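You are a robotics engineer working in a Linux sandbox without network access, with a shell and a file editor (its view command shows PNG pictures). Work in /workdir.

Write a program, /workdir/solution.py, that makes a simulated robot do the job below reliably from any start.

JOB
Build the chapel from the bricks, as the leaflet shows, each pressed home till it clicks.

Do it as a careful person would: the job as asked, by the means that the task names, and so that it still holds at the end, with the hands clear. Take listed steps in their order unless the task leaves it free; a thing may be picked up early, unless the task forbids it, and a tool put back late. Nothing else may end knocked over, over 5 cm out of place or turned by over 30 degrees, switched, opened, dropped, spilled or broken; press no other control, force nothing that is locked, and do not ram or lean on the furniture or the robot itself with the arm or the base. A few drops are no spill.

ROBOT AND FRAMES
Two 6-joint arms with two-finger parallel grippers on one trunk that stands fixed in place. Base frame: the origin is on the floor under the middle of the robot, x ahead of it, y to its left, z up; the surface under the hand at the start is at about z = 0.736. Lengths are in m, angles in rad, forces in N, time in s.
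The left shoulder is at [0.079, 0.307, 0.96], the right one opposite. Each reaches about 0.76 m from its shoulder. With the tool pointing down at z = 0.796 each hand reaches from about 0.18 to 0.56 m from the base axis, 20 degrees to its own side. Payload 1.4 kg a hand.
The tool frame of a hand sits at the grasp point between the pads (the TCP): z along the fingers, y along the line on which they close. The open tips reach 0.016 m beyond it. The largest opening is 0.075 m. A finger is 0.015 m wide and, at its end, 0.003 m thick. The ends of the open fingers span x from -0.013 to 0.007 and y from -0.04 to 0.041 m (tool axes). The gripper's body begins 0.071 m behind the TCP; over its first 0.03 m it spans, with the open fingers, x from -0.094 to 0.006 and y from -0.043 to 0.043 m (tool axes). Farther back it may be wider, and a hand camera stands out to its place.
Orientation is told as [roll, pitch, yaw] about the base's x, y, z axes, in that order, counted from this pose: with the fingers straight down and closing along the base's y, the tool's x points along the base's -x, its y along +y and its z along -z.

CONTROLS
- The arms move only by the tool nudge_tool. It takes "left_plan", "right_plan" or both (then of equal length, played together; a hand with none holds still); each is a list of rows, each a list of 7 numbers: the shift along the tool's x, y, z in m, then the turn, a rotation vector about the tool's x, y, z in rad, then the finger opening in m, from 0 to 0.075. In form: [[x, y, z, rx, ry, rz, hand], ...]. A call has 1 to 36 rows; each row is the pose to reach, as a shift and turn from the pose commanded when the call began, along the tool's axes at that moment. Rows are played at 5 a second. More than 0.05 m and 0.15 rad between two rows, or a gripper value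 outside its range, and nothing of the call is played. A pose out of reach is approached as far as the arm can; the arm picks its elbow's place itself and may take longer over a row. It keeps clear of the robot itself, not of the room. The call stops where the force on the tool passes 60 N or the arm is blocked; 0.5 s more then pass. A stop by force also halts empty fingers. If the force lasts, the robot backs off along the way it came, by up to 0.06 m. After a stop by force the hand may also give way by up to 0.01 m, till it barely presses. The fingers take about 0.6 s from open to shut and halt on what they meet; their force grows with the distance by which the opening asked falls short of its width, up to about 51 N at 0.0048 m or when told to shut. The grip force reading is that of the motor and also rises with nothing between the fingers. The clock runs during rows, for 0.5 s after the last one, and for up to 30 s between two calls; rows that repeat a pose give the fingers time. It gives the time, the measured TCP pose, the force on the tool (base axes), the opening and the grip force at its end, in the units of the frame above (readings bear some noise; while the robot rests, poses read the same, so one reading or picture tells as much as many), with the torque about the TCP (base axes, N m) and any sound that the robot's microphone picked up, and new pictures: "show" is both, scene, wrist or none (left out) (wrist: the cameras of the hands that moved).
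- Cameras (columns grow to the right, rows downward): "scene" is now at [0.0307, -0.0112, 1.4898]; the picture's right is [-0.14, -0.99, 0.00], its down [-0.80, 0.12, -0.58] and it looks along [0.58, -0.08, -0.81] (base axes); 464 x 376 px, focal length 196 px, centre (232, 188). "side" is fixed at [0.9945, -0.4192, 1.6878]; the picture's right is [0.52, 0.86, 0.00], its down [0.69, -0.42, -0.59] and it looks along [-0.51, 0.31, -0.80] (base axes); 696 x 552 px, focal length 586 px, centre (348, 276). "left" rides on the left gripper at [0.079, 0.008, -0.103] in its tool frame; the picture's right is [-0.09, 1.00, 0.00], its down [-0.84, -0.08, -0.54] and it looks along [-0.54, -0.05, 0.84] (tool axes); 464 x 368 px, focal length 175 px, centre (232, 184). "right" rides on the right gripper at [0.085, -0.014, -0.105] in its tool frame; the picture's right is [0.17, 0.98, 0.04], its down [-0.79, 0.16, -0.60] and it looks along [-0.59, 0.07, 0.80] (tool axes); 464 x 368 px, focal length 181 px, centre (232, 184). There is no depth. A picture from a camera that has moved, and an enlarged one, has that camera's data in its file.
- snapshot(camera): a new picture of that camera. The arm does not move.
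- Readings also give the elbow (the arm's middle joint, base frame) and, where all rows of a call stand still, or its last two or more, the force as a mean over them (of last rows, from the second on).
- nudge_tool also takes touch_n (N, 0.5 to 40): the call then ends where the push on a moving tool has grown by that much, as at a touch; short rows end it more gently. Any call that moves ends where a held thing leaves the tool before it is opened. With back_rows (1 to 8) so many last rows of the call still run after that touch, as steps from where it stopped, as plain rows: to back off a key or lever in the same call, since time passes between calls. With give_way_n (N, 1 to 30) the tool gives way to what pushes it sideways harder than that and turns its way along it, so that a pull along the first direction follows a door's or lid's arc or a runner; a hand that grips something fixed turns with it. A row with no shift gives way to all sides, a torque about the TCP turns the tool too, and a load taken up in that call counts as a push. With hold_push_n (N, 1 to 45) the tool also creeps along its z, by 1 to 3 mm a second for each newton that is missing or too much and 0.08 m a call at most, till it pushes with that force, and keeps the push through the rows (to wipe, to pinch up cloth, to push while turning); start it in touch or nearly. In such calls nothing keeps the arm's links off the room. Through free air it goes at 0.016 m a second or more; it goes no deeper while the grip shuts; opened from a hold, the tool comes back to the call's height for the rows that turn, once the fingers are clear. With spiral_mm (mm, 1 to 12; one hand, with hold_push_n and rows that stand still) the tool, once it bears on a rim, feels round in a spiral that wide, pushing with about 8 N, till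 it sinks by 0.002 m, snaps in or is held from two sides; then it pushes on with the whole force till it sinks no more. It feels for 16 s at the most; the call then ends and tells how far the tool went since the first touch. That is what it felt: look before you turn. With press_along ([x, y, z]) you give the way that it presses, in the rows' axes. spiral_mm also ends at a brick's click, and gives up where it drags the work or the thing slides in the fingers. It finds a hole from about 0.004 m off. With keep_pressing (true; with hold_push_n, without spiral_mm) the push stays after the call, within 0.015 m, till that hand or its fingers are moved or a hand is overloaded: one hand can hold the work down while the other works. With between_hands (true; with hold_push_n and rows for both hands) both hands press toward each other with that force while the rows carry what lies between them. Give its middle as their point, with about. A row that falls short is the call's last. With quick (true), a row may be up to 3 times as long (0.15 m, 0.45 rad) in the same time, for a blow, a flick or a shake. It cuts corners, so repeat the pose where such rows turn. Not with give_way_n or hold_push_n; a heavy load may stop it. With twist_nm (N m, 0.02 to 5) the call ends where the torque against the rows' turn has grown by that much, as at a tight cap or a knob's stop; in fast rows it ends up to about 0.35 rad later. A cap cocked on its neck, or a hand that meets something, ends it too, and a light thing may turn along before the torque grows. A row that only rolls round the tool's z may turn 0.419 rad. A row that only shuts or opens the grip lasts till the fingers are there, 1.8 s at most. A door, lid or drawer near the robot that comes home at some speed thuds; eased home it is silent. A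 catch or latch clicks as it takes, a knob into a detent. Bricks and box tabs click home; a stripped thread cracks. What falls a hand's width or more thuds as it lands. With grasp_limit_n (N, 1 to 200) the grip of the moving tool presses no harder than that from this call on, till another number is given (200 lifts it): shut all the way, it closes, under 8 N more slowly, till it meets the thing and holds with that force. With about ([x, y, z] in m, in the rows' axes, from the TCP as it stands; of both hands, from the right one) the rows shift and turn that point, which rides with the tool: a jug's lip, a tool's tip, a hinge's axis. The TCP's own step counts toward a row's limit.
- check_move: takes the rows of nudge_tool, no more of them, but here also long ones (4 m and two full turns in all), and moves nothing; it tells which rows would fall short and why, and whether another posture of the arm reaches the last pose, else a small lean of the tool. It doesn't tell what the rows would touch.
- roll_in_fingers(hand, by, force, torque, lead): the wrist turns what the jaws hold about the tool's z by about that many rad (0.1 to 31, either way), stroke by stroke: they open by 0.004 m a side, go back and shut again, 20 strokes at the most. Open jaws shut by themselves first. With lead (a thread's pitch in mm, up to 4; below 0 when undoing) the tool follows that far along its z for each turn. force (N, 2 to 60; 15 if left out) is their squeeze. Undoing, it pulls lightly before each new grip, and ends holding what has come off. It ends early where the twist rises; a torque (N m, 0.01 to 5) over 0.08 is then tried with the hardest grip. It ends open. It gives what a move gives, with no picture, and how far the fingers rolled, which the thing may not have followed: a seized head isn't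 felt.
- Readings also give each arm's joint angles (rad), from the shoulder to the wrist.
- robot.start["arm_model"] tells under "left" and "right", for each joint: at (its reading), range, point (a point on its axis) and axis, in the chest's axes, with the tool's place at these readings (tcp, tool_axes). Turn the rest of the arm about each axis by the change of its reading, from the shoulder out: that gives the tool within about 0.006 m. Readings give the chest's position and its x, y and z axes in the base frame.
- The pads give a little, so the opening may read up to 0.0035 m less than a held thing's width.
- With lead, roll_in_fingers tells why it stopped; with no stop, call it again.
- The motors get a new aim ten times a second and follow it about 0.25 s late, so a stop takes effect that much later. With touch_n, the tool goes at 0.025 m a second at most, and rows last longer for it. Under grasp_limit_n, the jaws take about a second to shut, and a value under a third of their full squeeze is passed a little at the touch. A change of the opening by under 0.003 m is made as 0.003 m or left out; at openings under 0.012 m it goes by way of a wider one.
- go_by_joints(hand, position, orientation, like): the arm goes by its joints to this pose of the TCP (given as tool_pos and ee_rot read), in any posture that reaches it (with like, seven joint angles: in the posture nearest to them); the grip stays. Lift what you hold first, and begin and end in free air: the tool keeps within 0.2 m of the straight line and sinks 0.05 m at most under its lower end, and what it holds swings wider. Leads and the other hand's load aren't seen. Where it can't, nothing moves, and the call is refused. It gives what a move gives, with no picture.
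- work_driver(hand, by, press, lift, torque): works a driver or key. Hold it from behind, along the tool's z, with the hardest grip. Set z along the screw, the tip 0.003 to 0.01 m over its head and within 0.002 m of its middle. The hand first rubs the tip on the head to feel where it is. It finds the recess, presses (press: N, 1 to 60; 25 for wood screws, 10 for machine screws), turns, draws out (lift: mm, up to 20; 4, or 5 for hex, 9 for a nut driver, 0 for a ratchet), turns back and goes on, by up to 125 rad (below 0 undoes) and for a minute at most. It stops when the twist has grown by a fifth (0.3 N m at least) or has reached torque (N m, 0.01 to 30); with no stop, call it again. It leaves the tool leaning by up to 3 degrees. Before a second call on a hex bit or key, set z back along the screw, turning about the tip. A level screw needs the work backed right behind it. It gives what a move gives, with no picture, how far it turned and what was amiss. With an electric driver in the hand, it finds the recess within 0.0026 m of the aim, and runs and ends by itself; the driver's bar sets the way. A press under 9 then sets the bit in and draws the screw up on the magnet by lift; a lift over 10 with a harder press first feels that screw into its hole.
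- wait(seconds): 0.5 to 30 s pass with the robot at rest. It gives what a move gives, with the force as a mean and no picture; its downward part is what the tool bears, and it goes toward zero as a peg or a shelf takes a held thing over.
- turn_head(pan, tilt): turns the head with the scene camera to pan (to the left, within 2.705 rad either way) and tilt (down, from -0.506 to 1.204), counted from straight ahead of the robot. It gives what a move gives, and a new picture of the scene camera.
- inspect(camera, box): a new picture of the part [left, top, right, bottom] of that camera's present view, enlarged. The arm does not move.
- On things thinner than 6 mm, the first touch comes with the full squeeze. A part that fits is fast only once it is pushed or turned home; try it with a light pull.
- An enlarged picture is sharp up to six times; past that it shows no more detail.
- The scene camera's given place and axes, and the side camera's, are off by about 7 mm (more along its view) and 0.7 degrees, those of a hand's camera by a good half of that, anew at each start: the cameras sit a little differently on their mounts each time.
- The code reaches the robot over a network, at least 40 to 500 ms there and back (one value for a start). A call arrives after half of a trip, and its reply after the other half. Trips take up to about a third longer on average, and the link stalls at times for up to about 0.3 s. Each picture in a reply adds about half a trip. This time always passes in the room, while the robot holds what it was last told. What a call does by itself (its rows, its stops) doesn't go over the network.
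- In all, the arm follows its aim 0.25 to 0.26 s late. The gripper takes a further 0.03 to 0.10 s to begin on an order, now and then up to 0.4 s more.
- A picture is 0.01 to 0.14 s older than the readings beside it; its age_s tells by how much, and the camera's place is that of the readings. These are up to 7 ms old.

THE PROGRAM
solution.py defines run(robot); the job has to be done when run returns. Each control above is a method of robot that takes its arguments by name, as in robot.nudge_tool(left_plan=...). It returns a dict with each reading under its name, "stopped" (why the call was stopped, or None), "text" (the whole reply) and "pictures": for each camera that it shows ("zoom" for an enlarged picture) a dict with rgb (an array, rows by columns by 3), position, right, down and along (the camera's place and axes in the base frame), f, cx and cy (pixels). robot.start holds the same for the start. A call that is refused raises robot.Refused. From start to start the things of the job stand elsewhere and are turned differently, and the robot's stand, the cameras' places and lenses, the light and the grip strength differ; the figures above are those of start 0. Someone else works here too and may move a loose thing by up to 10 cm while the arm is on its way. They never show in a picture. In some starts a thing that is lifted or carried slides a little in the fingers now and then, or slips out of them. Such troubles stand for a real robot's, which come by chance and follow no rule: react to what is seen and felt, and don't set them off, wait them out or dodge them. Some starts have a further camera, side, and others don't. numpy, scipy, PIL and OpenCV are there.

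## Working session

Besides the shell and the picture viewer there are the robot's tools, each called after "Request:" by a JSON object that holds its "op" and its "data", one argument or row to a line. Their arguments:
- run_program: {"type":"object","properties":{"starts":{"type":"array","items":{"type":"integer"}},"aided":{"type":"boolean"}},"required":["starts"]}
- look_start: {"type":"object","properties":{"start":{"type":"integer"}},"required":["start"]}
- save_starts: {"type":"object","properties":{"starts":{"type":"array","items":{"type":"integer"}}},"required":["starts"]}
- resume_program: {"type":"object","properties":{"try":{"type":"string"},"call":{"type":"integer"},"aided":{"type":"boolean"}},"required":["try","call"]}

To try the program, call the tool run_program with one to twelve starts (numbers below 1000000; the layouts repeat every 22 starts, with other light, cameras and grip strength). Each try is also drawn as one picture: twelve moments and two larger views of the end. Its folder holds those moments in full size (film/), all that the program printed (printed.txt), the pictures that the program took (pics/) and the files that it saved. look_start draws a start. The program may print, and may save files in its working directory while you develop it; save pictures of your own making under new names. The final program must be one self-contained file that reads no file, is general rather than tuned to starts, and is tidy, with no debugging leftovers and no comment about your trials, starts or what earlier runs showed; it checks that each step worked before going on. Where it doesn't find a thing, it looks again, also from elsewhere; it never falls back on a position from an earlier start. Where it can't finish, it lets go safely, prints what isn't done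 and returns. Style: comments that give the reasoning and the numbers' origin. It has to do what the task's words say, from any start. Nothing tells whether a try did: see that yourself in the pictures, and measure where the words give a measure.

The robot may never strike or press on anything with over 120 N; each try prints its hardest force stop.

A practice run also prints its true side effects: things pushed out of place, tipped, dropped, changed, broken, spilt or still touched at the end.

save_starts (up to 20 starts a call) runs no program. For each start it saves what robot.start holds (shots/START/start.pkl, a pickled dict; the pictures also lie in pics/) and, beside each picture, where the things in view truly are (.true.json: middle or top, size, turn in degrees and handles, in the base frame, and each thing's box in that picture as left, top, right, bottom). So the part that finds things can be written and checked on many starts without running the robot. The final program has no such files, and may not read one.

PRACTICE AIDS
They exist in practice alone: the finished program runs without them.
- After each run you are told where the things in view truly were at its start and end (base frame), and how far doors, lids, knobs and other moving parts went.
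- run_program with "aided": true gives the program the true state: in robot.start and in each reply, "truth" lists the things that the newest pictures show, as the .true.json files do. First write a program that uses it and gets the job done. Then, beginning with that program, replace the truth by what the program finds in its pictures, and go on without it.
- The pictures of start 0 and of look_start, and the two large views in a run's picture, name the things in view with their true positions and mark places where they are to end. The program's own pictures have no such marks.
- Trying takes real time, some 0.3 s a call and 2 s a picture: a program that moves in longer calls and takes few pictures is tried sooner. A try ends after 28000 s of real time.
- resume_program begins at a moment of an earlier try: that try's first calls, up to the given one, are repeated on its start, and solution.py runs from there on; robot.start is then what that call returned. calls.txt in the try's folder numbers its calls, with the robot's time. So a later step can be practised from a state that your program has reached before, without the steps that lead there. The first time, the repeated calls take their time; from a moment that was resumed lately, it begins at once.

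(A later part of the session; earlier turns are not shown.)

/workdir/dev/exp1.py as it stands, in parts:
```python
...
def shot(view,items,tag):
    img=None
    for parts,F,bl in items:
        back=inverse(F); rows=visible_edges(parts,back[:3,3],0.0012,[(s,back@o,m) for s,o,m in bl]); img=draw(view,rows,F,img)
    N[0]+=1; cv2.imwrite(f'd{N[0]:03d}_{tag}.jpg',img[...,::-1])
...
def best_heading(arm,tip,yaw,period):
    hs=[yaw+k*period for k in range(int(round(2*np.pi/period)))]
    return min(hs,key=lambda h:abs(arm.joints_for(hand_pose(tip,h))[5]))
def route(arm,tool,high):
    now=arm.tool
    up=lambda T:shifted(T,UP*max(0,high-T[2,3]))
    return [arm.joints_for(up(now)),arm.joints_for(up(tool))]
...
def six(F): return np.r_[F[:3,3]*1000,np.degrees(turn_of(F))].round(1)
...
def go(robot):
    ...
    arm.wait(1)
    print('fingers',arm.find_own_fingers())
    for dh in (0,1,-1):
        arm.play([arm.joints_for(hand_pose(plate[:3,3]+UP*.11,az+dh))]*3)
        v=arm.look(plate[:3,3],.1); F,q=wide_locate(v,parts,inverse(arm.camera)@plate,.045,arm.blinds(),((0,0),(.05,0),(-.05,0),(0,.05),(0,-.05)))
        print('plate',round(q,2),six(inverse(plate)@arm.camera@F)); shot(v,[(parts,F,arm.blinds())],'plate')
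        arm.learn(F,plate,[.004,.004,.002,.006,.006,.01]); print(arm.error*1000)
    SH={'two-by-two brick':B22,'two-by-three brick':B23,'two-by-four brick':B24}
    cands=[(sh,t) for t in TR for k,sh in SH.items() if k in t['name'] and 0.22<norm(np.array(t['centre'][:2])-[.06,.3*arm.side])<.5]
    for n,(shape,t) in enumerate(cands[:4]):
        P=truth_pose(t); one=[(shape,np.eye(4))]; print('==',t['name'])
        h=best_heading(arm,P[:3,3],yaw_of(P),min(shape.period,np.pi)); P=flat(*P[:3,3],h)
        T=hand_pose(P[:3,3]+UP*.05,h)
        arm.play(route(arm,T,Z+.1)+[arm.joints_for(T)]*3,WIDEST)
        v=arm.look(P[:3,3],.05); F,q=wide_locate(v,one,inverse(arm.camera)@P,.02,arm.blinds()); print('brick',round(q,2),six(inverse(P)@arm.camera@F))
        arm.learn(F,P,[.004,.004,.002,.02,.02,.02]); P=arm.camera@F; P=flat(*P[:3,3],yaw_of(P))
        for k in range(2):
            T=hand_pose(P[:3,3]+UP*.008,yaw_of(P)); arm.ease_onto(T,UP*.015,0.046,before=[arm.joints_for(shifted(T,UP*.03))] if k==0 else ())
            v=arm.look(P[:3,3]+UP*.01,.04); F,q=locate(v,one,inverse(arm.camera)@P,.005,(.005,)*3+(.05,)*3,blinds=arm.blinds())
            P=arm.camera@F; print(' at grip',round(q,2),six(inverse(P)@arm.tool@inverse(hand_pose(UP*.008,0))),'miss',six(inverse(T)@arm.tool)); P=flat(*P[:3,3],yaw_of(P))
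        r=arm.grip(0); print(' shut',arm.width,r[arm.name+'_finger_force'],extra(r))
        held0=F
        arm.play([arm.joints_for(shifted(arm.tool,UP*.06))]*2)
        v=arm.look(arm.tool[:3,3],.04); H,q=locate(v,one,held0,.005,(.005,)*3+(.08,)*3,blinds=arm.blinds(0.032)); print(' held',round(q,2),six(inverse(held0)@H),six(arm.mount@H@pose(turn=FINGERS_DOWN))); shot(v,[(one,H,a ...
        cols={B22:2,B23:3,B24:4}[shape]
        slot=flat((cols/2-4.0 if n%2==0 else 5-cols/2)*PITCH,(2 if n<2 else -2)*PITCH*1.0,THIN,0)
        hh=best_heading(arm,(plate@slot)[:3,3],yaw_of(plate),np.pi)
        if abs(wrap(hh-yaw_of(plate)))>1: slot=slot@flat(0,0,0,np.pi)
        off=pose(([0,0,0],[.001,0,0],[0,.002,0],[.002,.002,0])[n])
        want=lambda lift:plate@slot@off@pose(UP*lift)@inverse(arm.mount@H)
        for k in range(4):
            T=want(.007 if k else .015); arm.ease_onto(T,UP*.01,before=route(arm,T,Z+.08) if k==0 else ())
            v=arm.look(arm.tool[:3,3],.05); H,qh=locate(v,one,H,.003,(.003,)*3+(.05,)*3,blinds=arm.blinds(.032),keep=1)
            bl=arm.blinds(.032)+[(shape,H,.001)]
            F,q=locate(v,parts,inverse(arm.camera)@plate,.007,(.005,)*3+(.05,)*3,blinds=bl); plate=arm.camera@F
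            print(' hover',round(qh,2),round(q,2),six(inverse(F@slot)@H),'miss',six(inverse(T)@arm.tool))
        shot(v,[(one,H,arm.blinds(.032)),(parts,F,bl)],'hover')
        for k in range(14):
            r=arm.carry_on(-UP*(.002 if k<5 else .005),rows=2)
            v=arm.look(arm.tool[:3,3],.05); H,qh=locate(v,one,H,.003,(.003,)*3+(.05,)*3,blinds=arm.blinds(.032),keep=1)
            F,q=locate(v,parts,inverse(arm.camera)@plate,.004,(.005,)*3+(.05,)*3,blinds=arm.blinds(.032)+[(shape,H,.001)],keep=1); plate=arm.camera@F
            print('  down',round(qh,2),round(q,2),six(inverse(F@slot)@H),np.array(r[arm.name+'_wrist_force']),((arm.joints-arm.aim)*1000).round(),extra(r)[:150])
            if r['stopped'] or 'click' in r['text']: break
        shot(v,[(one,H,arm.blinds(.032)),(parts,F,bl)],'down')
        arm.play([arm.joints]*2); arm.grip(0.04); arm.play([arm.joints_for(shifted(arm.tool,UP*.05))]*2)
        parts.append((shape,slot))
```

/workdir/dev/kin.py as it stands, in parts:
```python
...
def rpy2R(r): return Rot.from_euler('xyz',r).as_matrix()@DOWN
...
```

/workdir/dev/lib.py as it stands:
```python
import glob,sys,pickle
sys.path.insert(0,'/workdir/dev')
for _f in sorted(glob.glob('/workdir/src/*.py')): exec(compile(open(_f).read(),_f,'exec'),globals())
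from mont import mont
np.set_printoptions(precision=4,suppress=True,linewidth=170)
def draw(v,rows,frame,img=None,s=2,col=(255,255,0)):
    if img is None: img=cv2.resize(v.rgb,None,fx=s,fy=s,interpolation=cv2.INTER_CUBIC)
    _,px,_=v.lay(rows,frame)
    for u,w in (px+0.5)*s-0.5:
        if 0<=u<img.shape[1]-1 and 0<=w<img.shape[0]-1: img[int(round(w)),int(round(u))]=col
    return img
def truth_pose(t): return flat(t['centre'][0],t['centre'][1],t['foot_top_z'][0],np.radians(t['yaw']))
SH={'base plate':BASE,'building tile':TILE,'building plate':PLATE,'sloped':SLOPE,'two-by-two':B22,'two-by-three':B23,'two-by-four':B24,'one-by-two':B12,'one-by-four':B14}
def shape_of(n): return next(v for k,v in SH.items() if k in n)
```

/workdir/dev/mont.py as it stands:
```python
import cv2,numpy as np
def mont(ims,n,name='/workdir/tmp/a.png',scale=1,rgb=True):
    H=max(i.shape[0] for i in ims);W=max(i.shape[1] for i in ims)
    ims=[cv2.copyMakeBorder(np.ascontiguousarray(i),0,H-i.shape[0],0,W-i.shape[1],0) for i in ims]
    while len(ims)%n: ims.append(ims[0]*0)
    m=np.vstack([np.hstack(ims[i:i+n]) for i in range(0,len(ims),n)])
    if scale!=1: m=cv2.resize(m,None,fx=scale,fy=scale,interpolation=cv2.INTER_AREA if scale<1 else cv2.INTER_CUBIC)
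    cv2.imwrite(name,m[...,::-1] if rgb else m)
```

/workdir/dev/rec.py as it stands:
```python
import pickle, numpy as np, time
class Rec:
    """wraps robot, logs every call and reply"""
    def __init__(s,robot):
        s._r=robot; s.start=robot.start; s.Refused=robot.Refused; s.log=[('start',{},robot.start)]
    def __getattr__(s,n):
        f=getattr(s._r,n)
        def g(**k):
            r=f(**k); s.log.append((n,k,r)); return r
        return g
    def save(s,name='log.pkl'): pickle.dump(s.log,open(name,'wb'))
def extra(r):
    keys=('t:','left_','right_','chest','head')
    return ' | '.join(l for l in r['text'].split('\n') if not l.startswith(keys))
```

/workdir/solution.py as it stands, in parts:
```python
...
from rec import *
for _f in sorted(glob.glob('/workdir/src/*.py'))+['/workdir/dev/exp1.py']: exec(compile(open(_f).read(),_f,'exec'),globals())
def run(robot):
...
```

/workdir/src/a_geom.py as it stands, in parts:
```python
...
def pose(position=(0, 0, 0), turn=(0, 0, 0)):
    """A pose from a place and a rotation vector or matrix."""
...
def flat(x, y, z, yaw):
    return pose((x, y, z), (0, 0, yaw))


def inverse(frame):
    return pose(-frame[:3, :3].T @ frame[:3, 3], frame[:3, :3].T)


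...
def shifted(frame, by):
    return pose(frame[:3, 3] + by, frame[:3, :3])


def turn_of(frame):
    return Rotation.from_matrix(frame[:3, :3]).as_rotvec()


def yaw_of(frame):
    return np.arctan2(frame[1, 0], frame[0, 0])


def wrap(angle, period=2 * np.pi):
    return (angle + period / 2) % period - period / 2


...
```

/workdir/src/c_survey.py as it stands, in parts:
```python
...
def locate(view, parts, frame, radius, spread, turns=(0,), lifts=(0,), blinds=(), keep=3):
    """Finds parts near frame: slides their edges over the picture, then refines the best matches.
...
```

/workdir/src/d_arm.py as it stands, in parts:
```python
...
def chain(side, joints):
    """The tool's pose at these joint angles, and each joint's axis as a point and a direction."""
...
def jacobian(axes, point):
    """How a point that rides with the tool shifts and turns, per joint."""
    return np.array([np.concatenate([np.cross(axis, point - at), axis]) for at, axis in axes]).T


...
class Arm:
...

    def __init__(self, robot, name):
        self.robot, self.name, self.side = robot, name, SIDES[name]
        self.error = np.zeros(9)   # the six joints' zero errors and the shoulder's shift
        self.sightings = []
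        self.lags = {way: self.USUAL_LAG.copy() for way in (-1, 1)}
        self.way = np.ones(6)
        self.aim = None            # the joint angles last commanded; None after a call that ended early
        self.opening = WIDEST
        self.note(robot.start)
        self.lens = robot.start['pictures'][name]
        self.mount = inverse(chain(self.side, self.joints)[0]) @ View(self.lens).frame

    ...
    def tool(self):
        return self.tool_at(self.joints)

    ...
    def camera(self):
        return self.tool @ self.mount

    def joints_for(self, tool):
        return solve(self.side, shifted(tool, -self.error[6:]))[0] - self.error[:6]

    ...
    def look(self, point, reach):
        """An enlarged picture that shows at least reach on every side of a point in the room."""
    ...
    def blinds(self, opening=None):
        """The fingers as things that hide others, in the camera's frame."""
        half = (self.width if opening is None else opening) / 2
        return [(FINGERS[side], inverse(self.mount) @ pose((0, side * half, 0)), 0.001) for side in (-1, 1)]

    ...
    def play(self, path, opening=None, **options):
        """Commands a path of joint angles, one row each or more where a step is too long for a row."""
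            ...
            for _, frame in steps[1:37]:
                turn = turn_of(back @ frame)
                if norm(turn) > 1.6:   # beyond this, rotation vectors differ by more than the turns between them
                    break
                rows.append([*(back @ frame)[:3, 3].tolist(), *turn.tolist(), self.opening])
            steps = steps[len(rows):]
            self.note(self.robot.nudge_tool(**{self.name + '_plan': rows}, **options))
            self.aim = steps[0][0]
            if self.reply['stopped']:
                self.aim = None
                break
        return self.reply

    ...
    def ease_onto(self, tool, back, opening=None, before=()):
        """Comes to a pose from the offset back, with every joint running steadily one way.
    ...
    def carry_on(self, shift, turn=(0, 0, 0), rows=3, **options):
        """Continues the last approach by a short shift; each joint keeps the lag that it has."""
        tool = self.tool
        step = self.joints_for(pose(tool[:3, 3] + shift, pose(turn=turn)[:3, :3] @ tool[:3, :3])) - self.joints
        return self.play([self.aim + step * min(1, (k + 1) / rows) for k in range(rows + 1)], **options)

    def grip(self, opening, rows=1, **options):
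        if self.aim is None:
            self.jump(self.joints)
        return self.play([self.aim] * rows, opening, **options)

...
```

```bash
cd /workdir; cat > tmp/l.py <<'EOF'
import sys; sys.path.insert(0,'dev')
from lib import *
from kin import rpy2R
np.set_printoptions(precision=1)
log=pickle.load(open(sys.argv[1]+'/log.pkl','rb')); a,b=int(sys.argv[2]),int(sys.argv[3]); h='right'
aim=None
for i,(n,k,r) in enumerate(log):
    if n=='go_by_joints': aim=pose(k['position'],rpy2R(k['orientation']))
    if n=='nudge_tool': row=k[h+'_plan'][-1]; aim=aim@pose(row[:3],row[3:6])
    if a<=i<=b and n!='inspect':
        T=pose(r[h+'_tool_pos'],rpy2R(r[h+'_ee_rot']))
        print(i,n,r['t'],T[:3,3]*1000,'meas-aim',(T[:3,3]-aim[:3,3])*1000,np.degrees(turn_of(T@inverse(aim))),r[h+'_wrist_force'],r[h+'_width'],[x for x in r if not x.startswith(('left','right','chest','head'))][2:])
print(log[int(sys.argv[4])][2]['text'])
EOF
python3 tmp/l.py runs/010_start9 44 68 52
```

```text
44 nudge_tool 63.9 [405.1 -34.9 766.3] meas-aim [11.7  7.6 37.7] [ 2.  -2.   0.7] [-2.7, -1.8, 15.2] 0.0307 ['t', 'truth', 'pictures']
46 nudge_tool 66.0 [407.5 -32.9 765.9] meas-aim [14.4  9.9 42.2] [ 2.4 -2.5  0.7] [-2.4, -1.5, 16.0] 0.0307 ['t', 'truth', 'pictures']
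48 nudge_tool 68.0 [409.  -31.5 765.7] meas-aim [16.3 11.5 46.9] [ 2.7 -2.9  0.7] [-3.1, -3.2, 18.4] 0.0307 ['t', 'truth', 'pictures']
50 nudge_tool 70.0 [411.2 -30.1 761.6] meas-aim [18.9 13.2 47.7] [ 3.  -3.4  0.7] [-1.4, -2.6, 18.2] 0.0307 ['t', 'truth', 'pictures']
52 nudge_tool 72.1 [411.2 -30.  761.1] meas-aim [19.3 13.6 52.1] [ 3.  -3.4  0.7] [-2.2, -3.2, 21.0] 0.0307 ['t', 'truth', 'pictures']
54 nudge_tool 74.1 [411.3 -29.9 760.7] meas-aim [19.8 14.1 56.6] [ 3.  -3.4  0.7] [-3.3, -3.3, 22.8] 0.0307 ['t', 'truth', 'pictures']
56 nudge_tool 76.2 [412.7 -29.8 764.7] meas-aim [1.4 0.1 4. ] [ 0.2 -0.3 -0.1] [-0.6, 0.0, 6.9] 0.0307 ['t', 'truth', 'pictures']
57 nudge_tool 77.4 [412.6 -29.6 764.7] meas-aim [1.3 0.3 4. ] [ 0.2 -0.3 -0. ] [-0.4, -0.6, 0.3] 0.0406 ['t', 'heard', 'truth', 'pictures']
58 nudge_tool 78.9 [410.8 -32.1 801.5] meas-aim [ -1.1  -2.  -13.3] [-0.4  0.5 -0.1] [0.1, 0.4, -1.6] 0.0406 ['t', 'truth', 'pictures']
59 nudge_tool 82.5 [ 286.4 -457.5  837.4] meas-aim [-2.   5.  -3.6] [1.6 1.4 1.4] [1.8, -0.8, -0.7] 0.0746 ['t', 'truth', 'pictures']
60 nudge_tool 84.6 [ 210.7 -489.5  802.6] meas-aim [2.8 1.  3.6] [ 0.3 -0.2  1.2] [0.7, 0.8, 0.4] 0.0746 ['t', 'truth', 'pictures']
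62 nudge_tool 86.9 [ 208.8 -503.5  788.5] meas-aim [ 10.4 -12.2  37.7] [-1.1 -2.5  1.3] [0.7, 0.0, 0.8] 0.0455 ['t', 'truth', 'pictures']
64 nudge_tool 89.9 [ 202.4 -496.3  786.1] meas-aim [  9.1 -13.   40.7] [-0.5 -3.5  2.3] [-0.2, -0.8, 1.1] 0.0455 ['t', 'truth', 'pictures']
66 nudge_tool 92.0 [ 202.2 -496.8  785.9] meas-aim [  8.9 -13.5  40.5] [-0.6 -3.5  2.3] [-0.4, 0.5, 1.1] 0.0 ['t', 'truth', 'pictures']
67 nudge_tool 93.6 [ 205.6 -507.8  877.4] meas-aim [  3.9 -11.8  30.7] [-1.  -2.4  1.3] [0.0, 1.0, -1.3] 0.0 ['t', 'truth', 'pictures']
t: 72.1
left_tool_pos: [0.3141, 0.3443, 0.9434]
left_ee_rot: [-0.004, 0.028, 0.014]
left_wrist_force: [0.2, -0.1, -0.9]
left_torque: [0.02, -0.02, 0.02]
left_width: 0.0749
left_finger_force: 0.1
left_joint angles: [-0.15, 0.148, 0.0, 1.817, 1.206, 1.573, -0.136]
left_elbow: [0.118, 0.3089, 1.2209]
right_tool_pos: [0.4112, -0.03, 0.7611]
right_ee_rot: [0.04, -0.337, 0.595]
right_wrist_force: [-2.2, -3.2, 21.0]
right_torque: [-0.01, 0.41, 0.05]
right_width: 0.0307
right_finger_force: 56.7
right_joint angles: [0.642, 0.757, 0.0, 1.688, 0.358, 1.546, 0.045]
right_elbow: [0.2207, -0.1789, 1.152]
right joints allow a turn about the tool's z of: [2.094, -2.094]
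chest position: [-0.0002, 0.0001, 0.96]
chest axes: [[1.0, 0.0, 0.0003], [0.0, 1.0, 0.0], [-0.0003, 0.0, 1.0]]
head pan, tilt: [-0.309, 1.087]
```

View /workdir/runs/010_start9/d005_hover.jpg

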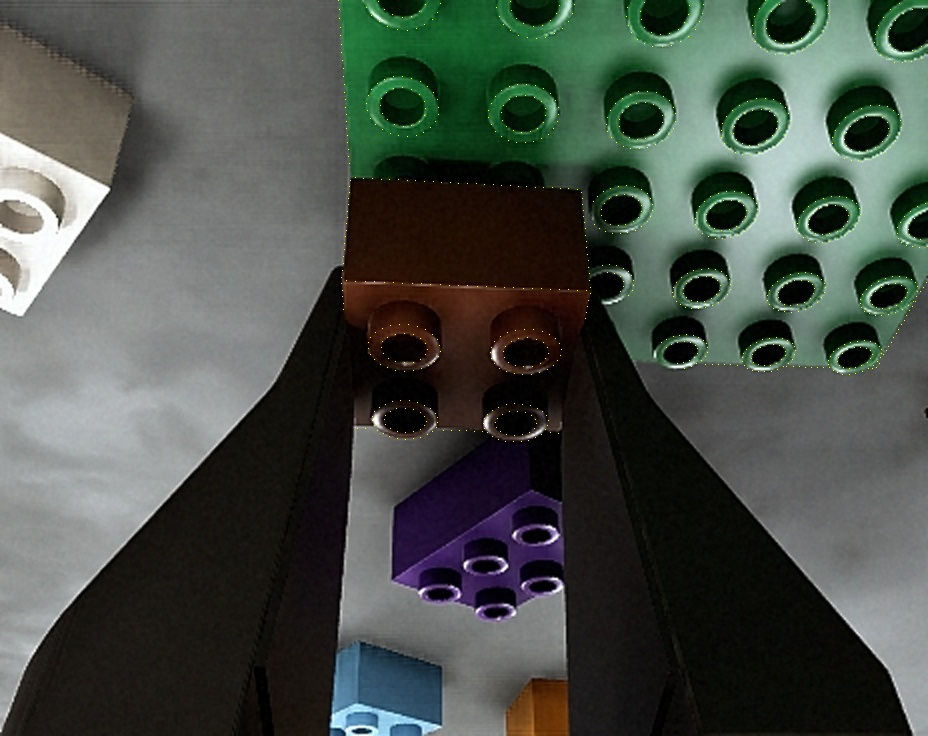

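```bash
cd /workdir; python3 - <<'EOF'
import pickle,numpy as np
np.set_printoptions(precision=4,suppress=True,linewidth=170)
log=pickle.load(open('runs/010_start9/log.pkl','rb'))
print(log[57][2]['heard']); print(log[57][2]['text'][-300:])
print(log[62][2]['text'][-700:]); print(np.array(log[62][1]['right_plan'])); print(log[60][2]['right_joint angles'])
print([(i,r['heard']) for i,(n,k,r) in enumerate(log) if 'heard' in r])
EOF
```

```text
click
les: [0.641, 0.75, 0.0, 1.686, 0.361, 1.546, 0.044]
right_elbow: [0.2201, -0.18, 1.153]
right joints allow a turn about the tool's z of: [2.094, -2.094]
chest position: [0.0001, 0.0001, 0.96]
chest axes: [[1.0, 0.0, 0.0], [0.0, 1.0, 0.0], [0.0, 0.0, 1.0]]
head pan, tilt: [-0.309, 1.087]
heard: click
817, 1.206, 1.573, -0.136]
left_elbow: [0.118, 0.3089, 1.2209]
right_tool_pos: [0.2088, -0.5035, 0.7885]
right_ee_rot: [0.065, -0.293, -1.363]
right_wrist_force: [0.7, 0.0, 0.8]
right_torque: [0.0, 0.03, 0.01]
right_width: 0.0455
right_finger_force: 0.1
right_joint angles: [-0.969, 0.136, 0.0, 2.532, 0.178, 1.623, 0.377]
right_elbow: [0.0921, -0.3459, 1.2219]
right hand out of reach, approached as far as the arm can: row 4 (row 4: the arm would meet the robot's body; short by 0.023 m and 0.052 rad)
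right joints allow a turn about the tool's z of: [1.745, 0.0]
chest position: [0.0001, 0.0001, 0.96]
chest axes: [[1.0, 0.0, 0.0], [0.0, 1.0, 0.0], [0.0, 0.0, 1.0]]
head pan, tilt: [-0.309, 1.087]
[[-0.0008 -0.0073  0.0106  0.0052 -0.0018  0.013   0.046 ]
 [-0.0074 -0.0041  0.019  -0.0264 -0.019  -0.0012  0.046 ]
 [-0.0074 -0.0041  0.019  -0.0264 -0.019  -0.0012  0.046 ]
 [ 0.0104 -0.0109  0.0327  0.0203  0.0095  0.0142  0.046 ]
 [ 0.0114 -0.0111  0.0363  0.0227  0.0084  0.0158  0.046 ]
 [ 0.0123 -0.0113  0.0396  0.0249  0.0074  0.0172  0.046 ]
 [ 0.0131 -0.0115  0.0422  0.0266  0.0065  0.0183  0.046 ]
 [ 0.0137 -0.0116  0.0441  0.0278  0.006   0.0191  0.046 ]
 [ 0.014  -0.0117  0.0452  0.0286  0.0056  0.0196  0.046 ]
 [ 0.0142 -0.0117  0.0456  0.0289  0.0055  0.0197  0.046 ]
 [ 0.0142 -0.0117  0.0456  0.0289  0.0055  0.0197  0.046 ]]
[-0.93, 0.072, 0.0, 2.52, 0.284, 1.627, 0.391]
[(57, 'click')]
```

```bash
cd /workdir; python3 - <<'EOF'
s=open('src/d_arm.py').read()
s=s.replace("            if self.reply['stopped']:\n                self.aim = None","            if self.reply['stopped'] or 'out of reach' in self.reply['text']:\n                self.aim = None")
s=s.replace("    def grip(self, opening","""    def pushing(self, force, point):
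        \"\"\"How far the joints' aims have to lead for the hand to push with force at a point in the room.\"\"\"
        axes = chain(self.side, self.joints + self.error[:6])[1]
        return jacobian(axes, point - self.error[6:])[:3].T @ force / self.STIFFNESS

    def grip(self, opening""")
s=s.replace("    def __init__(self, robot, name):","    STIFFNESS = np.array([80.0, 80.0, 80.0, 10.0, 10.0, 10.0])   # N m per rad\n\n    def __init__(self, robot, name):")
open('src/d_arm.py','w').write(s)
s=open('dev/rec.py').read()
s=s.replace("'chest','head')","'chest','head ','right joints','left joints')")
open('dev/rec.py','w').write(s)
s=open('dev/exp1.py').read()
s=s.replace("0.22<norm","0.29<norm").replace("cands[:4]","cands[:6]")
a=s.index("        cols={B22"); 
s=s[:a]+'''        cols={B22:2,B23:3,B24:4}[shape]
        slot=flat((cols/2-4.0 if n%2==0 else 5-cols/2)*PITCH,(2 if n%4<2 else -2)*PITCH*1.0,THIN+BRICK*(n//4),0)
        hh=best_heading(arm,(plate@slot)[:3,3],yaw_of(plate),np.pi)
        if abs(wrap(hh-yaw_of(plate)))>1: slot=slot@flat(0,0,0,np.pi)
        off=pose(([0,0,0],[.001,0,0],[0,.0015,0],[.002,.002,0],[-.003,0,0],[0,0,0])[n],(0,0,.05*(n==5)))
        want=lambda lift:plate@slot@off@pose(UP*lift)@inverse(arm.mount@H)
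        def see(rad):
            nonlocal H,plate,v,F,bl
            v=arm.look(arm.tool[:3,3],.05); H,qh=locate(v,one,H,.003,(.003,)*3+(.05,)*3,blinds=arm.blinds(.032),keep=1)
            bl=arm.blinds(.032)+[(shape,H,.001)]
            F,q=locate(v,parts,inverse(arm.camera)@plate,rad,(.005,)*3+(.05,)*3,blinds=bl); old=plate; plate=arm.camera@F
            return f'{qh:.2f} {q:.2f} {six(inverse(F@slot)@H)} pl {six(inverse(old)@plate)[[0,1,2]]}'
        bl=None
        for k in range(3):
            T=want(.007 if k else .015); arm.ease_onto(T,UP*.01,before=route(arm,T,Z+.1) if k==0 else ())
            print(' hover',see(.007),'jm',((arm.joints-arm.joints_for(T))*1000*arm.way).round(),arm.way)
        shot(v,[(one,H,arm.blinds(.032)),(parts,F,bl)],'hover')
        r=arm.carry_on(-UP*.005,rows=3); print('  touch',see(.004),extra(r))
        base=arm.aim.copy()
        for f in (4,8,12,16,20,24,28,32,36):
            r=arm.play([base+arm.pushing(-UP*f,(plate@slot)[:3,3])]*2)
            print('  ',f,see(.004),np.array(r[arm.name+'_wrist_force']),extra(r)[:150])
            if r['stopped'] or 'click' in r['text']: break
        shot(v,[(one,H,arm.blinds(.032)),(parts,F,bl)],'down')
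        r=arm.play([arm.joints]*2); print('  relax',see(.004),extra(r)); r=arm.grip(0.04); print('  open',see(.004),extra(r)); arm.play([arm.joints_for(shifted(arm.tool,UP*.05))]*2)
        parts.append((shape,slot))
'''
open('dev/exp1.py','w').write(s)
EOF
```

```text
(no output)
```

Request:
{"op": "run_program", "data": {
  "starts": [9,16],
  "aided": true
}}

```text
start 9: the program ran to its end; ended at 233 s after 172 calls; force stops 0; side effects: none; picture: runs/011_start9/film.png
truly, at the start (base frame, m): green base plate middle [0.348, -0.049, 0.738], turned -143.0 degrees; beige two-by-two building tile middle [0.487, -0.59, 0.736], turned 22.0 degrees; brown two-by-two brick middle [0.379, -0.338, 0.744], turned -71.0 degrees; grey two-by-three brick middle [0.205, -0.486, 0.744], turned 105.0 degrees; grey two-by-three brick middle [0.515, -0.32, 0.744], turned -63.0 degrees; blue two-by-three brick middle [0.601, -0.212, 0.744], turned 157.0 degrees; brown two-by-two brick middle [0.264, -0.384, 0.744], turned 81.0 degrees; purple two-by-three brick middle [0.463, 0.018, 0.744], turned 2.0 degrees; white two-by-four brick middle [0.34, -0.447, 0.744], turned 64.0 degrees; white two-by-four brick middle [0.437, -0.123, 0.744], turned 91.0 degrees; red two-by-three sloped brick middle [0.668, 0.009, 0.744], turned -71.0 degrees; white two-by-two brick middle [0.509, 0.308, 0.744], turned -172.0 degrees; red two-by-three sloped brick middle [0.517, -0.166, 0.744], turned -137.0 degrees; light blue two-by-two brick middle [0.57, 0.055, 0.744], turned -92.0 degrees; red two-by-two building plate middle [0.545, -0.512, 0.738], turned 109.0 degrees; yellow one-by-two brick middle [0.362, 0.248, 0.744], turned -18.0 degrees
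truly, at the end (base frame, m): green base plate middle [0.34, -0.041, 0.738], turned -146.0 degrees; beige two-by-two building tile middle [0.487, -0.59, 0.736], turned 22.0 degrees; brown two-by-two brick middle [0.397, -0.042, 0.755], turned -61.0 degrees; grey two-by-three brick middle [0.205, -0.486, 0.744], turned 105.0 degrees; grey two-by-three brick middle [0.298, -0.107, 0.751], turned 34.0 degrees; blue two-by-three brick middle [0.601, -0.212, 0.744], turned 157.0 degrees; brown two-by-two brick middle [0.264, -0.384, 0.744], turned 81.0 degrees; purple two-by-three brick middle [0.463, 0.018, 0.744], turned 2.0 degrees; white two-by-four brick middle [0.268, -0.515, 0.744], turned 65.0 degrees; white two-by-four brick middle [0.292, -0.052, 0.755], turned 33.0 degrees; red two-by-three sloped brick middle [0.668, 0.009, 0.744], turned -71.0 degrees; white two-by-two brick middle [0.509, 0.308, 0.744], turned -172.0 degrees; red two-by-three sloped brick middle [0.517, -0.166, 0.744], turned -137.0 degrees; light blue two-by-two brick middle [0.57, 0.055, 0.744], turned -92.0 degrees; red two-by-two building plate middle [0.545, -0.512, 0.738], turned 109.0 degrees; yellow one-by-two brick middle [0.362, 0.248, 0.744], turned -18.0 degrees
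 -0.4]
 at grip 0.86 [-1.2  0.8 -0.9  0.3  0.4 -0.1] miss [ 0.9  0.7  0.9 -0.2  0.3  0.1]
 shut 0.0307 56.6 
 held 0.88 [-0.3  0.6  0.3  0.1  0.1 -0. ] [ 3.8 -0.1 22.8  0.2 14.5 -0.1]
 hover 0.95 0.50 [-2.7  0.5 15.6 -1.   1.3 -0.2] pl [-2.6 -0.4 -2.5] jm [-3.  4.  3. -1. -0.  3.] [ 1.  1.  1. -1.  1.  1.]
 hover 0.96 0.51 [ 2.2  3.6  7.8  1.1 -0.7  0.3] pl [ 0.2  0.4 -0.6] jm [ 4.  2. -3. -1. -0.  1.] [ 1.  1.  1. -1.  1.  1.]
 hover 0.95 0.49 [ 1.5  1.3  6.  -0.6  0.7 -0.1] pl [0.2 0.1 0.3] jm [-3.  2.  0. -1. -1.  4.] [ 1.  1.  1. -1.  1.  1.]
  touch 0.95 0.49 [ 2.2  1.5  5.   0.2  0.1 -0.2] pl [-0.9 -0.2 -0.7] 
   4 0.95 0.49 [1.4 1.8 5.9 0.3 0.4 0.2] pl [-0.4  0.5 -1.1] [ 0.  -0.9  6.5] 
   8 0.95 0.50 [1.6 1.7 5.7 0.6 0.  0.2] pl [ 0.7 -0.  -0.3] [-1.  -0.5 14.3] 
   12 0.95 0.49 [1.5 1.7 5.8 0.6 0.  0.2] pl [-0.1  0.1 -0.1] [-0.5 -0.5 12.8] right hand out of reach, approached as far as the arm can: row 1 (row 1: the arm would meet the robot's body; short by 0.011 m and 0.035 rad)
   16 0.95 0.50 [ 1.6  1.7  5.8  0.6 -0.   0.3] pl [0.1 0.4 0. ] [ 0.8 -0.5 13.1] right hand out of reach, approached as far as the arm can: row 2 (row 2: the arm would meet the robot's body; short by 0.023 m and 0.052 rad)
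   20 0.94 0.50 [ 1.6  1.7  5.8  0.8 -0.1  0.3] pl [-0.1 -0.4  0.2] [ 0.3 -1.1 10.6] right hand out of reach, approached as far as the arm can: row 2 (row 2: the arm would meet the robot's body; short by 0.033 m and 0.087 rad)
   24 0.95 0.50 [ 1.7  1.7  5.7  0.7 -0.1  0.3] pl [ 0.   0.2 -0.1] [-0.4 -0.3 10.4] right hand out of reach, approached as far as the arm can: row 1 (row 1: the arm would meet the robot's body; short by 0.006 m and 0.017 rad)
   28 0.95 0.49 [ 1.7  1.7  5.7  0.8 -0.1  0.3] pl [ 0.  -0.1  0. ] [ 0.  -0.5  8.9] right hand out of reach, approached as far as the arm can: row 1 (row 1: the arm would meet the robot's body; short by 0.012 m and 0.035 rad)
   32 0.95 0.50 [ 1.7  1.7  5.8  0.9 -0.2  0.3] pl [0.1 0.1 0.1] [-0.2  0.3  8.7] right hand out of reach, approached as far as the arm can: row 2 (row 2: the arm would meet the robot's body; short by 0.034 m and 0.087 rad)
   36 0.95 0.50 [ 1.8  1.7  5.6  0.8 -0.2  0.3] pl [-0.2  0.2 -0. ] [ 0.5 -0.6  9.6] right hand out of reach, approached as far as the arm can: row 1 (row 1: the arm would meet the robot's body; short by 0.006 m and 0.017 rad)
  relax 0.95 0.50 [ 1.7  1.8  5.7  0.8 -0.2  0.3] pl [-1.1  0.4  1.2] 
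  open 0.96 0.50 [ 1.8  1.8  5.5  1.3 -0.5  0.3] pl [ 0.  -0.2  0.2]

start 16: the program ran to its end; ended at 239 s after 214 calls; force stops 0; side effects: none; picture: runs/011_start16/film.png
truly, at the start (base frame, m): green base plate middle [0.344, -0.069, 0.75], turned -118.0 degrees; beige two-by-two building tile middle [0.411, -0.429, 0.748], turned 11.0 degrees; brown two-by-two brick middle [0.343, -0.379, 0.756], turned -3.0 degrees; grey two-by-three brick middle [0.522, -0.183, 0.756], turned -160.0 degrees; grey two-by-three brick middle [0.447, 0.12, 0.756], turned -123.0 degrees; blue two-by-three brick middle [0.476, 0.006, 0.756], turned -95.0 degrees; brown two-by-two brick middle [0.792, 0.353, 0.756], turned -149.0 degrees; purple two-by-three brick middle [0.548, -0.095, 0.756], turned -122.0 degrees; white two-by-four brick middle [0.335, 0.089, 0.756], turned -108.0 degrees; white two-by-four brick middle [0.661, 0.046, 0.756], turned -76.0 degrees; red two-by-three sloped brick middle [0.552, 0.088, 0.756], turned 83.0 degrees; white two-by-two brick middle [0.506, -0.283, 0.756], turned -140.0 degrees; red two-by-three sloped brick middle [0.564, 0.01, 0.756], turned 86.0 degrees; light blue two-by-two brick middle [0.476, -0.13, 0.756], turned 152.0 degrees; red two-by-two building plate middle [0.438, -0.183, 0.75], turned 68.0 degrees; yellow one-by-two brick middle [0.603, -0.045, 0.756], turned 126.0 degrees
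truly, at the end (base frame, m): green base plate middle [0.358, -0.053, 0.75], turned -117.0 degrees; beige two-by-two building tile middle [0.411, -0.429, 0.748], turned 11.0 degrees; brown two-by-two brick middle [0.408, -0.026, 0.764], turned 63.0 degrees; grey two-by-three brick middle [0.36, -0.116, 0.767], turned -118.0 degrees; grey two-by-three brick middle [0.447, 0.12, 0.756], turned -123.0 degrees; blue two-by-three brick middle [0.476, 0.006, 0.756], turned -95.0 degrees; purple two-by-three brick middle [0.548, -0.095, 0.756], turned -122.0 degrees; white two-by-four brick middle [0.335, 0.089, 0.756], turned -108.0 degrees; white two-by-four brick middle [0.661, 0.046, 0.756], turned -76.0 degrees; red two-by-three sloped brick middle [0.552, 0.088, 0.756], turned 83.0 degrees; white two-by-two brick middle [0.28, -0.086, 0.761], turned -114.0 degrees; red two-by-three sloped brick middle [0.564, 0.01, 0.756], turned 86.0 degrees; light blue two-by-two brick middle [0.373, -0.077, 0.767], turned 150.0 degrees; red two-by-two building plate middle [0.438, -0.183, 0.75], turned 68.0 degrees; yellow one-by-two brick middle [0.603, -0.045, 0.756], turned 126.0 degrees; yellow one-by-two brick middle [0.297, -0.271, 0.756], turned 19.0 degrees
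 -1.  -0.3  0.6] pl [ 2.5 -1.2 -2.1] [-4.3 -4.7 26.9] 
   12 0.92 0.53 [21.3  1.3  4.2 -1.  -0.5  0.4] pl [ 1.4 -0.8 -1.3] [-4.9 -4.7 33.6] 
   16 0.92 0.52 [21.4  1.3  4.2 -1.1 -0.5  0.3] pl [ 2.2 -0.6 -1.4] [-4.5 -5.1 34.1] 
   20 0.92 0.52 [21.2  1.3  4.3 -1.  -0.3  0.3] pl [ 0.1 -0.2 -0.5] [-5.8 -5.4 39.8] 
   24 0.92 0.53 [21.4  1.3  4.2 -1.1 -0.4  0.3] pl [ 0.1 -0.5 -0.3] [-5.5 -6.7 45.7] 
   28 0.92 0.52 [21.4  1.3  4.2 -1.1 -0.4  0.3] pl [ 0.3  0.1 -0.4] [-6.  -5.1 44.1] 
   32 0.91 0.53 [21.4  1.3  4.3 -1.1 -0.5  0.4] pl [ 0.2  0.  -0.3] [-6.5 -5.3 46.4] 
   36 0.91 0.52 [21.3  1.4  4.2 -1.4 -0.2  0.5] pl [ 0.1 -0.7 -0.2] [-6.  -6.1 53.9] 
  relax 0.91 0.38 [33.   2.  12.7 -4.2  0.1 -0.7] pl [ 2.5  2.5 -2.1] 
  open 0.60 0.37 [19.5  7.9 11.8 -8.8  3.9  1.1] pl [-6.8  1.7  1.4] 
== light blue two-by-two brick
brick 0.93 [ 1.5  1.7 -0.4  0.  -0.2  0.1]
 at grip 0.93 [-2.  -2.9 -7.  -0.3  0.3  0.2] miss [ 2.8 -1.7  6.2  0.5  0.3 -0.1]
 at grip 0.94 [-0.3  0.3 -4.9  0.2  0.3 -0.1] miss [1.3 0.1 4.8 0.  0.2 0. ]
 shut 0.0308 55.2 
 held 0.93 [-0.1  0.2  0.3  0.1 -0.4  0.3] [ 3.6 -0.1 18.8  0.1 14.2 -0.3]
 hover 0.92 0.52 [ 4.1 -4.1 16.9  4.   4.2  2.7] pl [ 1.9 -3.  -5.5] jm [ 2. -3. -6. -9.  4.  0.] [ 1.  1.  1. -1.  1.  1.]
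 hover 0.94 0.49 [-10.    5.2   3.1  -3.6  -1.3  -3.1] pl [-1.9  3.4  2.3] jm [-1. 10.  6.  6. -8. -3.] [ 1.  1.  1. -1.  1.  1.]
 hover 0.92 0.61 [ 2.9 -8.8 12.5  1.5 -2.3  1.7] pl [-2.7 -4.1  1.6] jm [  1. -16. -11.   5.  11.   5.] [ 1.  1.  1. -1.  1.  1.]
  touch 0.92 0.62 [ 3.5 -8.6 11.8  1.4 -2.5  1.6] pl [-0.4  0.6  0.4] 
   4 0.92 0.63 [ 3.5 -8.6 11.7  1.3 -2.6  1.8] pl [-0.5  0.3 -0.5] [-1.9 -2.3 14.8] 
   8 0.93 0.62 [ 4.  -8.8 11.8  1.1 -2.5  1.9] pl [ 0.4 -0.4 -0.7] [-1.9 -1.9 20.4] 
   12 0.92 0.62 [ 4.1 -8.7 11.9  0.9 -2.6  2. ] pl [ 0.7 -0.1 -0.1] [-2.1 -1.7 21.4] 
   16 0.93 0.62 [ 4.4 -8.6 11.6  0.8 -2.7  2.1] pl [ 2.9 -1.  -1.2] [-2.9 -1.9 27.3] 
   20 0.93 0.62 [ 6.  -7.7  7.4  2.2 -4.6  1.7] pl [5.5 0.9 1.7] [-2.7 -2.4 27.9] 
   24 0.93 0.65 [ 5.4 -7.7  7.5  1.6 -5.2  1.3] pl [-0.   0.3 -0.2] [-4.1 -2.  32. ] 
   28 0.93 0.65 [ 2.8 -9.2 10.9  1.1 -4.3  1.1] pl [-2.7 -1.9 -4.4] [-3.2 -1.7 34.5] 
   32 0.93 0.63 [ 2.4 -9.1 11.1  0.5 -5.   1.2] pl [ 0.5 -0.1  0.2] [-4.2 -1.7 36.7] 
   36 0.94 0.64 [ 3.9 -9.1 10.9 -0.5 -4.2  1.6] pl [ 0.7 -0.9 -1.5] [-3.8 -1.4 39.4] 
  relax 0.94 0.58 [ 12.7 -11.7  18.5  -0.7  -1.9  -0.6] pl [-1.1  3.5 -2.7] 
  open 0.42 0.57 [ 17.5 -14.5  10.7  -3.2   1.   -3.5] pl [2.9 0.2 3.1]
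```

```bash
cd /workdir; grep -v 'at grip\|^brick\|^\[' runs/011_start9/printed.txt | tr -s ' ' | cut -c1-150
```

```text
fingers True
plate 0.96 [ -3.7 -10.1 2.6 -2.2 1.5 -2.1]
plate 0.95 [ 0.3 -1.1 -0.3 -0.3 -0.1 0.1]
plate 0.96 [-0.2 0.4 0.1 -0. 0.2 0.1]
== brown two-by-two brick
 shut 0.0307 56.8 
 held 0.96 [-0.3 2.4 0.1 0.8 -0.2 0.5] [ 3.1 -0.1 22.9 0.4 14.9 -0.6]
 hover 0.96 0.91 [ 0.7 -4.1 17.5 -0.1 -1.3 -0.2] pl [ 0.4 -3. -0.1] jm [-3. -8. 7. 8. -1. -1.] [ 1. 1. 1. -1. 1. 1.]
 hover 0.96 0.91 [ 0. -2. 6.9 -0.2 0.2 -0.4] pl [ 0.3 -0.4 0.1] jm [-2. -1. 2. 1. 6. 4.] [ 1. 1. 1. -1. 1. 1.]
 hover 0.95 0.91 [-3.2 -0.3 5.1 0. 0.5 -0. ] pl [-0. 0.2 0.1] jm [-1. 2. 4. -4. -2. -4.] [ 1. 1. 1. -1. 1. 1.]
 touch 0.95 0.92 [-0.5 -0.3 4.1 0.1 0. 0.1] pl [-0.2 -0.2 -0.2] 
 4 0.95 0.91 [-0.6 -0.3 4.1 -0.1 -0.1 -0.1] pl [ 0.3 -0.3 -0.5] [-0.2 -0.2 6.2] 
 8 0.95 0.91 [-0.6 -0.4 4.1 -0.2 -0.1 -0.3] pl [ 0.5 0.1 -0.8] [-0.1 -0.3 11.1] 
 12 0.95 0.92 [-0.5 -0.3 4. -0. -0.1 -0.3] pl [ 0.6 -0.2 -0.4] [ 0.2 -0.6 13.7] 
 16 0.95 0.92 [-0.5 -0.3 4. 0. -0.1 -0.2] pl [ 0.4 0.1 -0.8] [-0.3 -1.3 17.9] 
 20 0.96 0.92 [-0.5 -0.3 4. -0. -0.1 -0.2] pl [ 0.4 -0.2 -0.4] [-1.2 -2.5 23.9] 
 24 0.95 0.92 [-0.5 -0.3 4. 0. -0.2 -0.3] pl [ 3. -0. -2.2] [-1.5 -0.9 26.3] 
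 28 0.95 0.92 [-0.5 -0.3 4. -0.1 -0.4 -0.4] pl [ 2.4 -0.1 -3.4] [-1.9 -1.6 28.1] 
 32 0.95 0.91 [-0.5 -0.3 4. -0. -0.6 -0.4] pl [ 0.3 -0.1 -0.6] [-2.6 -1.5 32.2] 
 36 0.96 0.91 [-0.4 -0.2 3.8 0.1 -0.7 -0.4] pl [ 0.5 -0.6 -0.5] [-3. -0.8 35.6] 
 relax 0.95 0.75 [15.3 0.4 5.2 3.5 -3. 1.1] pl [7.1 0.8 8.7] 
 open 0.94 0.91 [16.2 -0.6 3.9 -1.5 -3.2 -4.6] pl [0.9 0.4 0.7] 
== grey two-by-three brick
 shut 0.0304 56.4 
 held 0.91 [-0.1 2. 0.1 0.2 -0.1 0. ] [ 7.5 -0.2 24.5 0.7 14.2 -0.4]
 hover 0.97 0.71 [-0.6 -0.2 12.7 0.7 0.5 0.2] pl [-0.7 1.1 0.3] jm [-3. 7. -2. -2. -1. -1.] [ 1. 1. 1. -1. 1. 1.]
 hover 0.98 0.72 [ 0.3 -0. 5.9 -0.2 0.2 -0.2] pl [ 0.4 -0.1 0.5] jm [1. 1. 3. 2. 3. 1.] [ 1. 1. 1. -1. 1. 1.]
 hover 0.98 0.88 [-16.6 0.7 5.7 0.1 0.4 0.1] pl [-15. -0.1 -0.7] jm [ 2. 6. -1. -7. -1. 0.] [ 1. 1. 1. -1. 1. 1.]
 touch 0.98 0.88 [-15.4 -0. 3.1 -0.1 0.1 0.2] pl [-1.1 -0.4 0.4] 
 4 0.98 0.87 [-15.5 -0. 2.6 -0.1 -0.1 0.2] pl [ 0.1 0. -0.2] [0.5 0.4 6.3] 
 8 0.97 0.88 [-15.5 -0.1 -0.3 -0.1 -0.2 0.1] pl [ 0.7 -0.4 -0.6] [ 0.2 -0.9 10.4] heard: click
 relax 0.97 0.88 [-15.5 -0.1 -0.3 -0.1 -0.2 0.1] pl [-1. 0.7 1.4] 
 open 0.98 0.88 [-15.4 -0. -0.4 -0.1 -0.2 0.1] pl [ 0.1 -0.2 0.1] 
== white two-by-four brick
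 shut 0.0 41.9 
 held 0.15 [ 3.2 -4.7 -4. -0.6 1.3 -0.5] [ 4.2 -6.4 54.4 -5. 16.1 0.8]
 hover 0.69 0.82 [ 2.3 -1.2 -7.1 -2.4 5.3 0.1] pl [ 2. -2. 1.2] jm [-1. 17. 19. 24. -1. 4.] [ 1. 1. 1. -1. 1. 1.]
 hover 0.74 0.82 [-4.8 1.6 -2.8 1. 5.7 0.1] pl [-0.6 0.6 0.1] jm [4. 9. 7. 6. 1. 1.] [ 1. 1. 1. -1. 1. 1.]
 hover 0.54 0.80 [-6.4 1.5 2.9 0.5 5.4 0.1] pl [-0.5 0. -0.3] jm [-3. 10. -2. -1. -6. -2.] [ 1. 1. 1. -1. 1. 1.]
 touch 0.75 0.81 [-1.7 -1.2 -7. -1.8 4.3 -0.1] pl [ 1.3 -0.3 1.3] 
 4 0.61 0.79 [-17. -0.1 -12.1 0.9 2.8 -0.1] pl [-0.4 -0.2 -0.6] [ 0.2 -1.1 0.7] 
 8 0.77 0.76 [-31.4 0. -19.6 0.1 -0.2 -0.1] pl [-0.6 -0.6 -0.4] [-0.4 0.3 0.5] 
 12 0.49 0.71 [-51.5 -3. -29.3 -0.7 3. 2.2] pl [ 0.9 -0.1 -0.1] [-0.2 -0.7 0.1] 
 16 0.49 0.61 [-77.1 -1.5 -41.5 3.2 10.8 2.7] pl [0. 0.4 0. ] [ 0.3 -1. 0.3] 
 20 0.51 0.61 [-76.6 -1.2 -43.2 2.8 11.5 1.9] pl [ 0.3 -0.1 -0.2] [0.6 0. 0.5] right hand out of reach, approached as far as the arm can: row 1 (row 1
 24 0.48 0.59 [-75.5 -1.5 -44.1 2.8 11. 1.9] pl [-0.9 -0.3 0.1] [-0.2 -0.4 0.8] right hand out of reach, approached as far as the arm can: row 1 (row 
 28 0.44 0.56 [-78.8 0. -47.3 3.8 12.8 1. ] pl [0.8 0.2 0.4] [-0.3 0.7 0.3] right hand out of reach, approached as far as the arm can: row 1 (row 1: t
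 32 0.42 0.53 [-81.7 -0.2 -46.7 4.1 13.5 1.6] pl [ 0. 1. -0.3] [-0.5 -0.1 0.8] right hand out of reach, approached as far as the arm can: row 1 (row 1
 36 0.39 0.52 [-79. -0.4 -47.5 2.2 12.6 2.4] pl [-0.4 0.1 0.3] [ 0. -0.8 -0.1] right hand out of reach, approached as far as the arm can: row 1 (row 1
 relax 0.38 0.51 [-79.8 -0.3 -47. 2.7 13.6 2.3] pl [-0.3 0.9 0.5] 
 open 0.49 0.66 [-69. 2.2 -49.2 4.1 8.7 2.1] pl [4.9 4.7 2.1] 
== white two-by-four brick
 shut 0.0307 56.6 
 held 0.88 [-0.3 0.6 0.3 0.1 0.1 -0. ] [ 3.8 -0.1 22.8 0.2 14.5 -0.1]
 hover 0.95 0.50 [-2.7 0.5 15.6 -1. 1.3 -0.2] pl [-2.6 -0.4 -2.5] jm [-3. 4. 3. -1. -0. 3.] [ 1. 1. 1. -1. 1. 1.]
 hover 0.96 0.51 [ 2.2 3.6 7.8 1.1 -0.7 0.3] pl [ 0.2 0.4 -0.6] jm [ 4. 2. -3. -1. -0. 1.] [ 1. 1. 1. -1. 1. 1.]
 hover 0.95 0.49 [ 1.5 1.3 6. -0.6 0.7 -0.1] pl [0.2 0.1 0.3] jm [-3. 2. 0. -1. -1. 4.] [ 1. 1. 1. -1. 1. 1.]
 touch 0.95 0.49 [ 2.2 1.5 5. 0.2 0.1 -0.2] pl [-0.9 -0.2 -0.7] 
 4 0.95 0.49 [1.4 1.8 5.9 0.3 0.4 0.2] pl [-0.4 0.5 -1.1] [ 0. -0.9 6.5] 
 8 0.95 0.50 [1.6 1.7 5.7 0.6 0. 0.2] pl [ 0.7 -0. -0.3] [-1. -0.5 14.3] 
 12 0.95 0.49 [1.5 1.7 5.8 0.6 0. 0.2] pl [-0.1 0.1 -0.1] [-0.5 -0.5 12.8] right hand out of reach, approached as far as the arm can: row 1 (row 1: th
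 16 0.95 0.50 [ 1.6 1.7 5.8 0.6 -0. 0.3] pl [0.1 0.4 0. ] [ 0.8 -0.5 13.1] right hand out of reach, approached as far as the arm can: row 2 (row 2: th
 20 0.94 0.50 [ 1.6 1.7 5.8 0.8 -0.1 0.3] pl [-0.1 -0.4 0.2] [ 0.3 -1.1 10.6] right hand out of reach, approached as far as the arm can: row 2 (row 2:
 24 0.95 0.50 [ 1.7 1.7 5.7 0.7 -0.1 0.3] pl [ 0. 0.2 -0.1] [-0.4 -0.3 10.4] right hand out of reach, approached as far as the arm can: row 1 (row 1: 
 28 0.95 0.49 [ 1.7 1.7 5.7 0.8 -0.1 0.3] pl [ 0. -0.1 0. ] [ 0. -0.5 8.9] right hand out of reach, approached as far as the arm can: row 1 (row 1: th
 32 0.95 0.50 [ 1.7 1.7 5.8 0.9 -0.2 0.3] pl [0.1 0.1 0.1] [-0.2 0.3 8.7] right hand out of reach, approached as far as the arm can: row 2 (row 2: the
 36 0.95 0.50 [ 1.8 1.7 5.6 0.8 -0.2 0.3] pl [-0.2 0.2 -0. ] [ 0.5 -0.6 9.6] right hand out of reach, approached as far as the arm can: row 1 (row 1: 
 relax 0.95 0.50 [ 1.7 1.8 5.7 0.8 -0.2 0.3] pl [-1.1 0.4 1.2] 
 open 0.96 0.50 [ 1.8 1.8 5.5 1.3 -0.5 0.3] pl [ 0. -0.2 0.2] 
```

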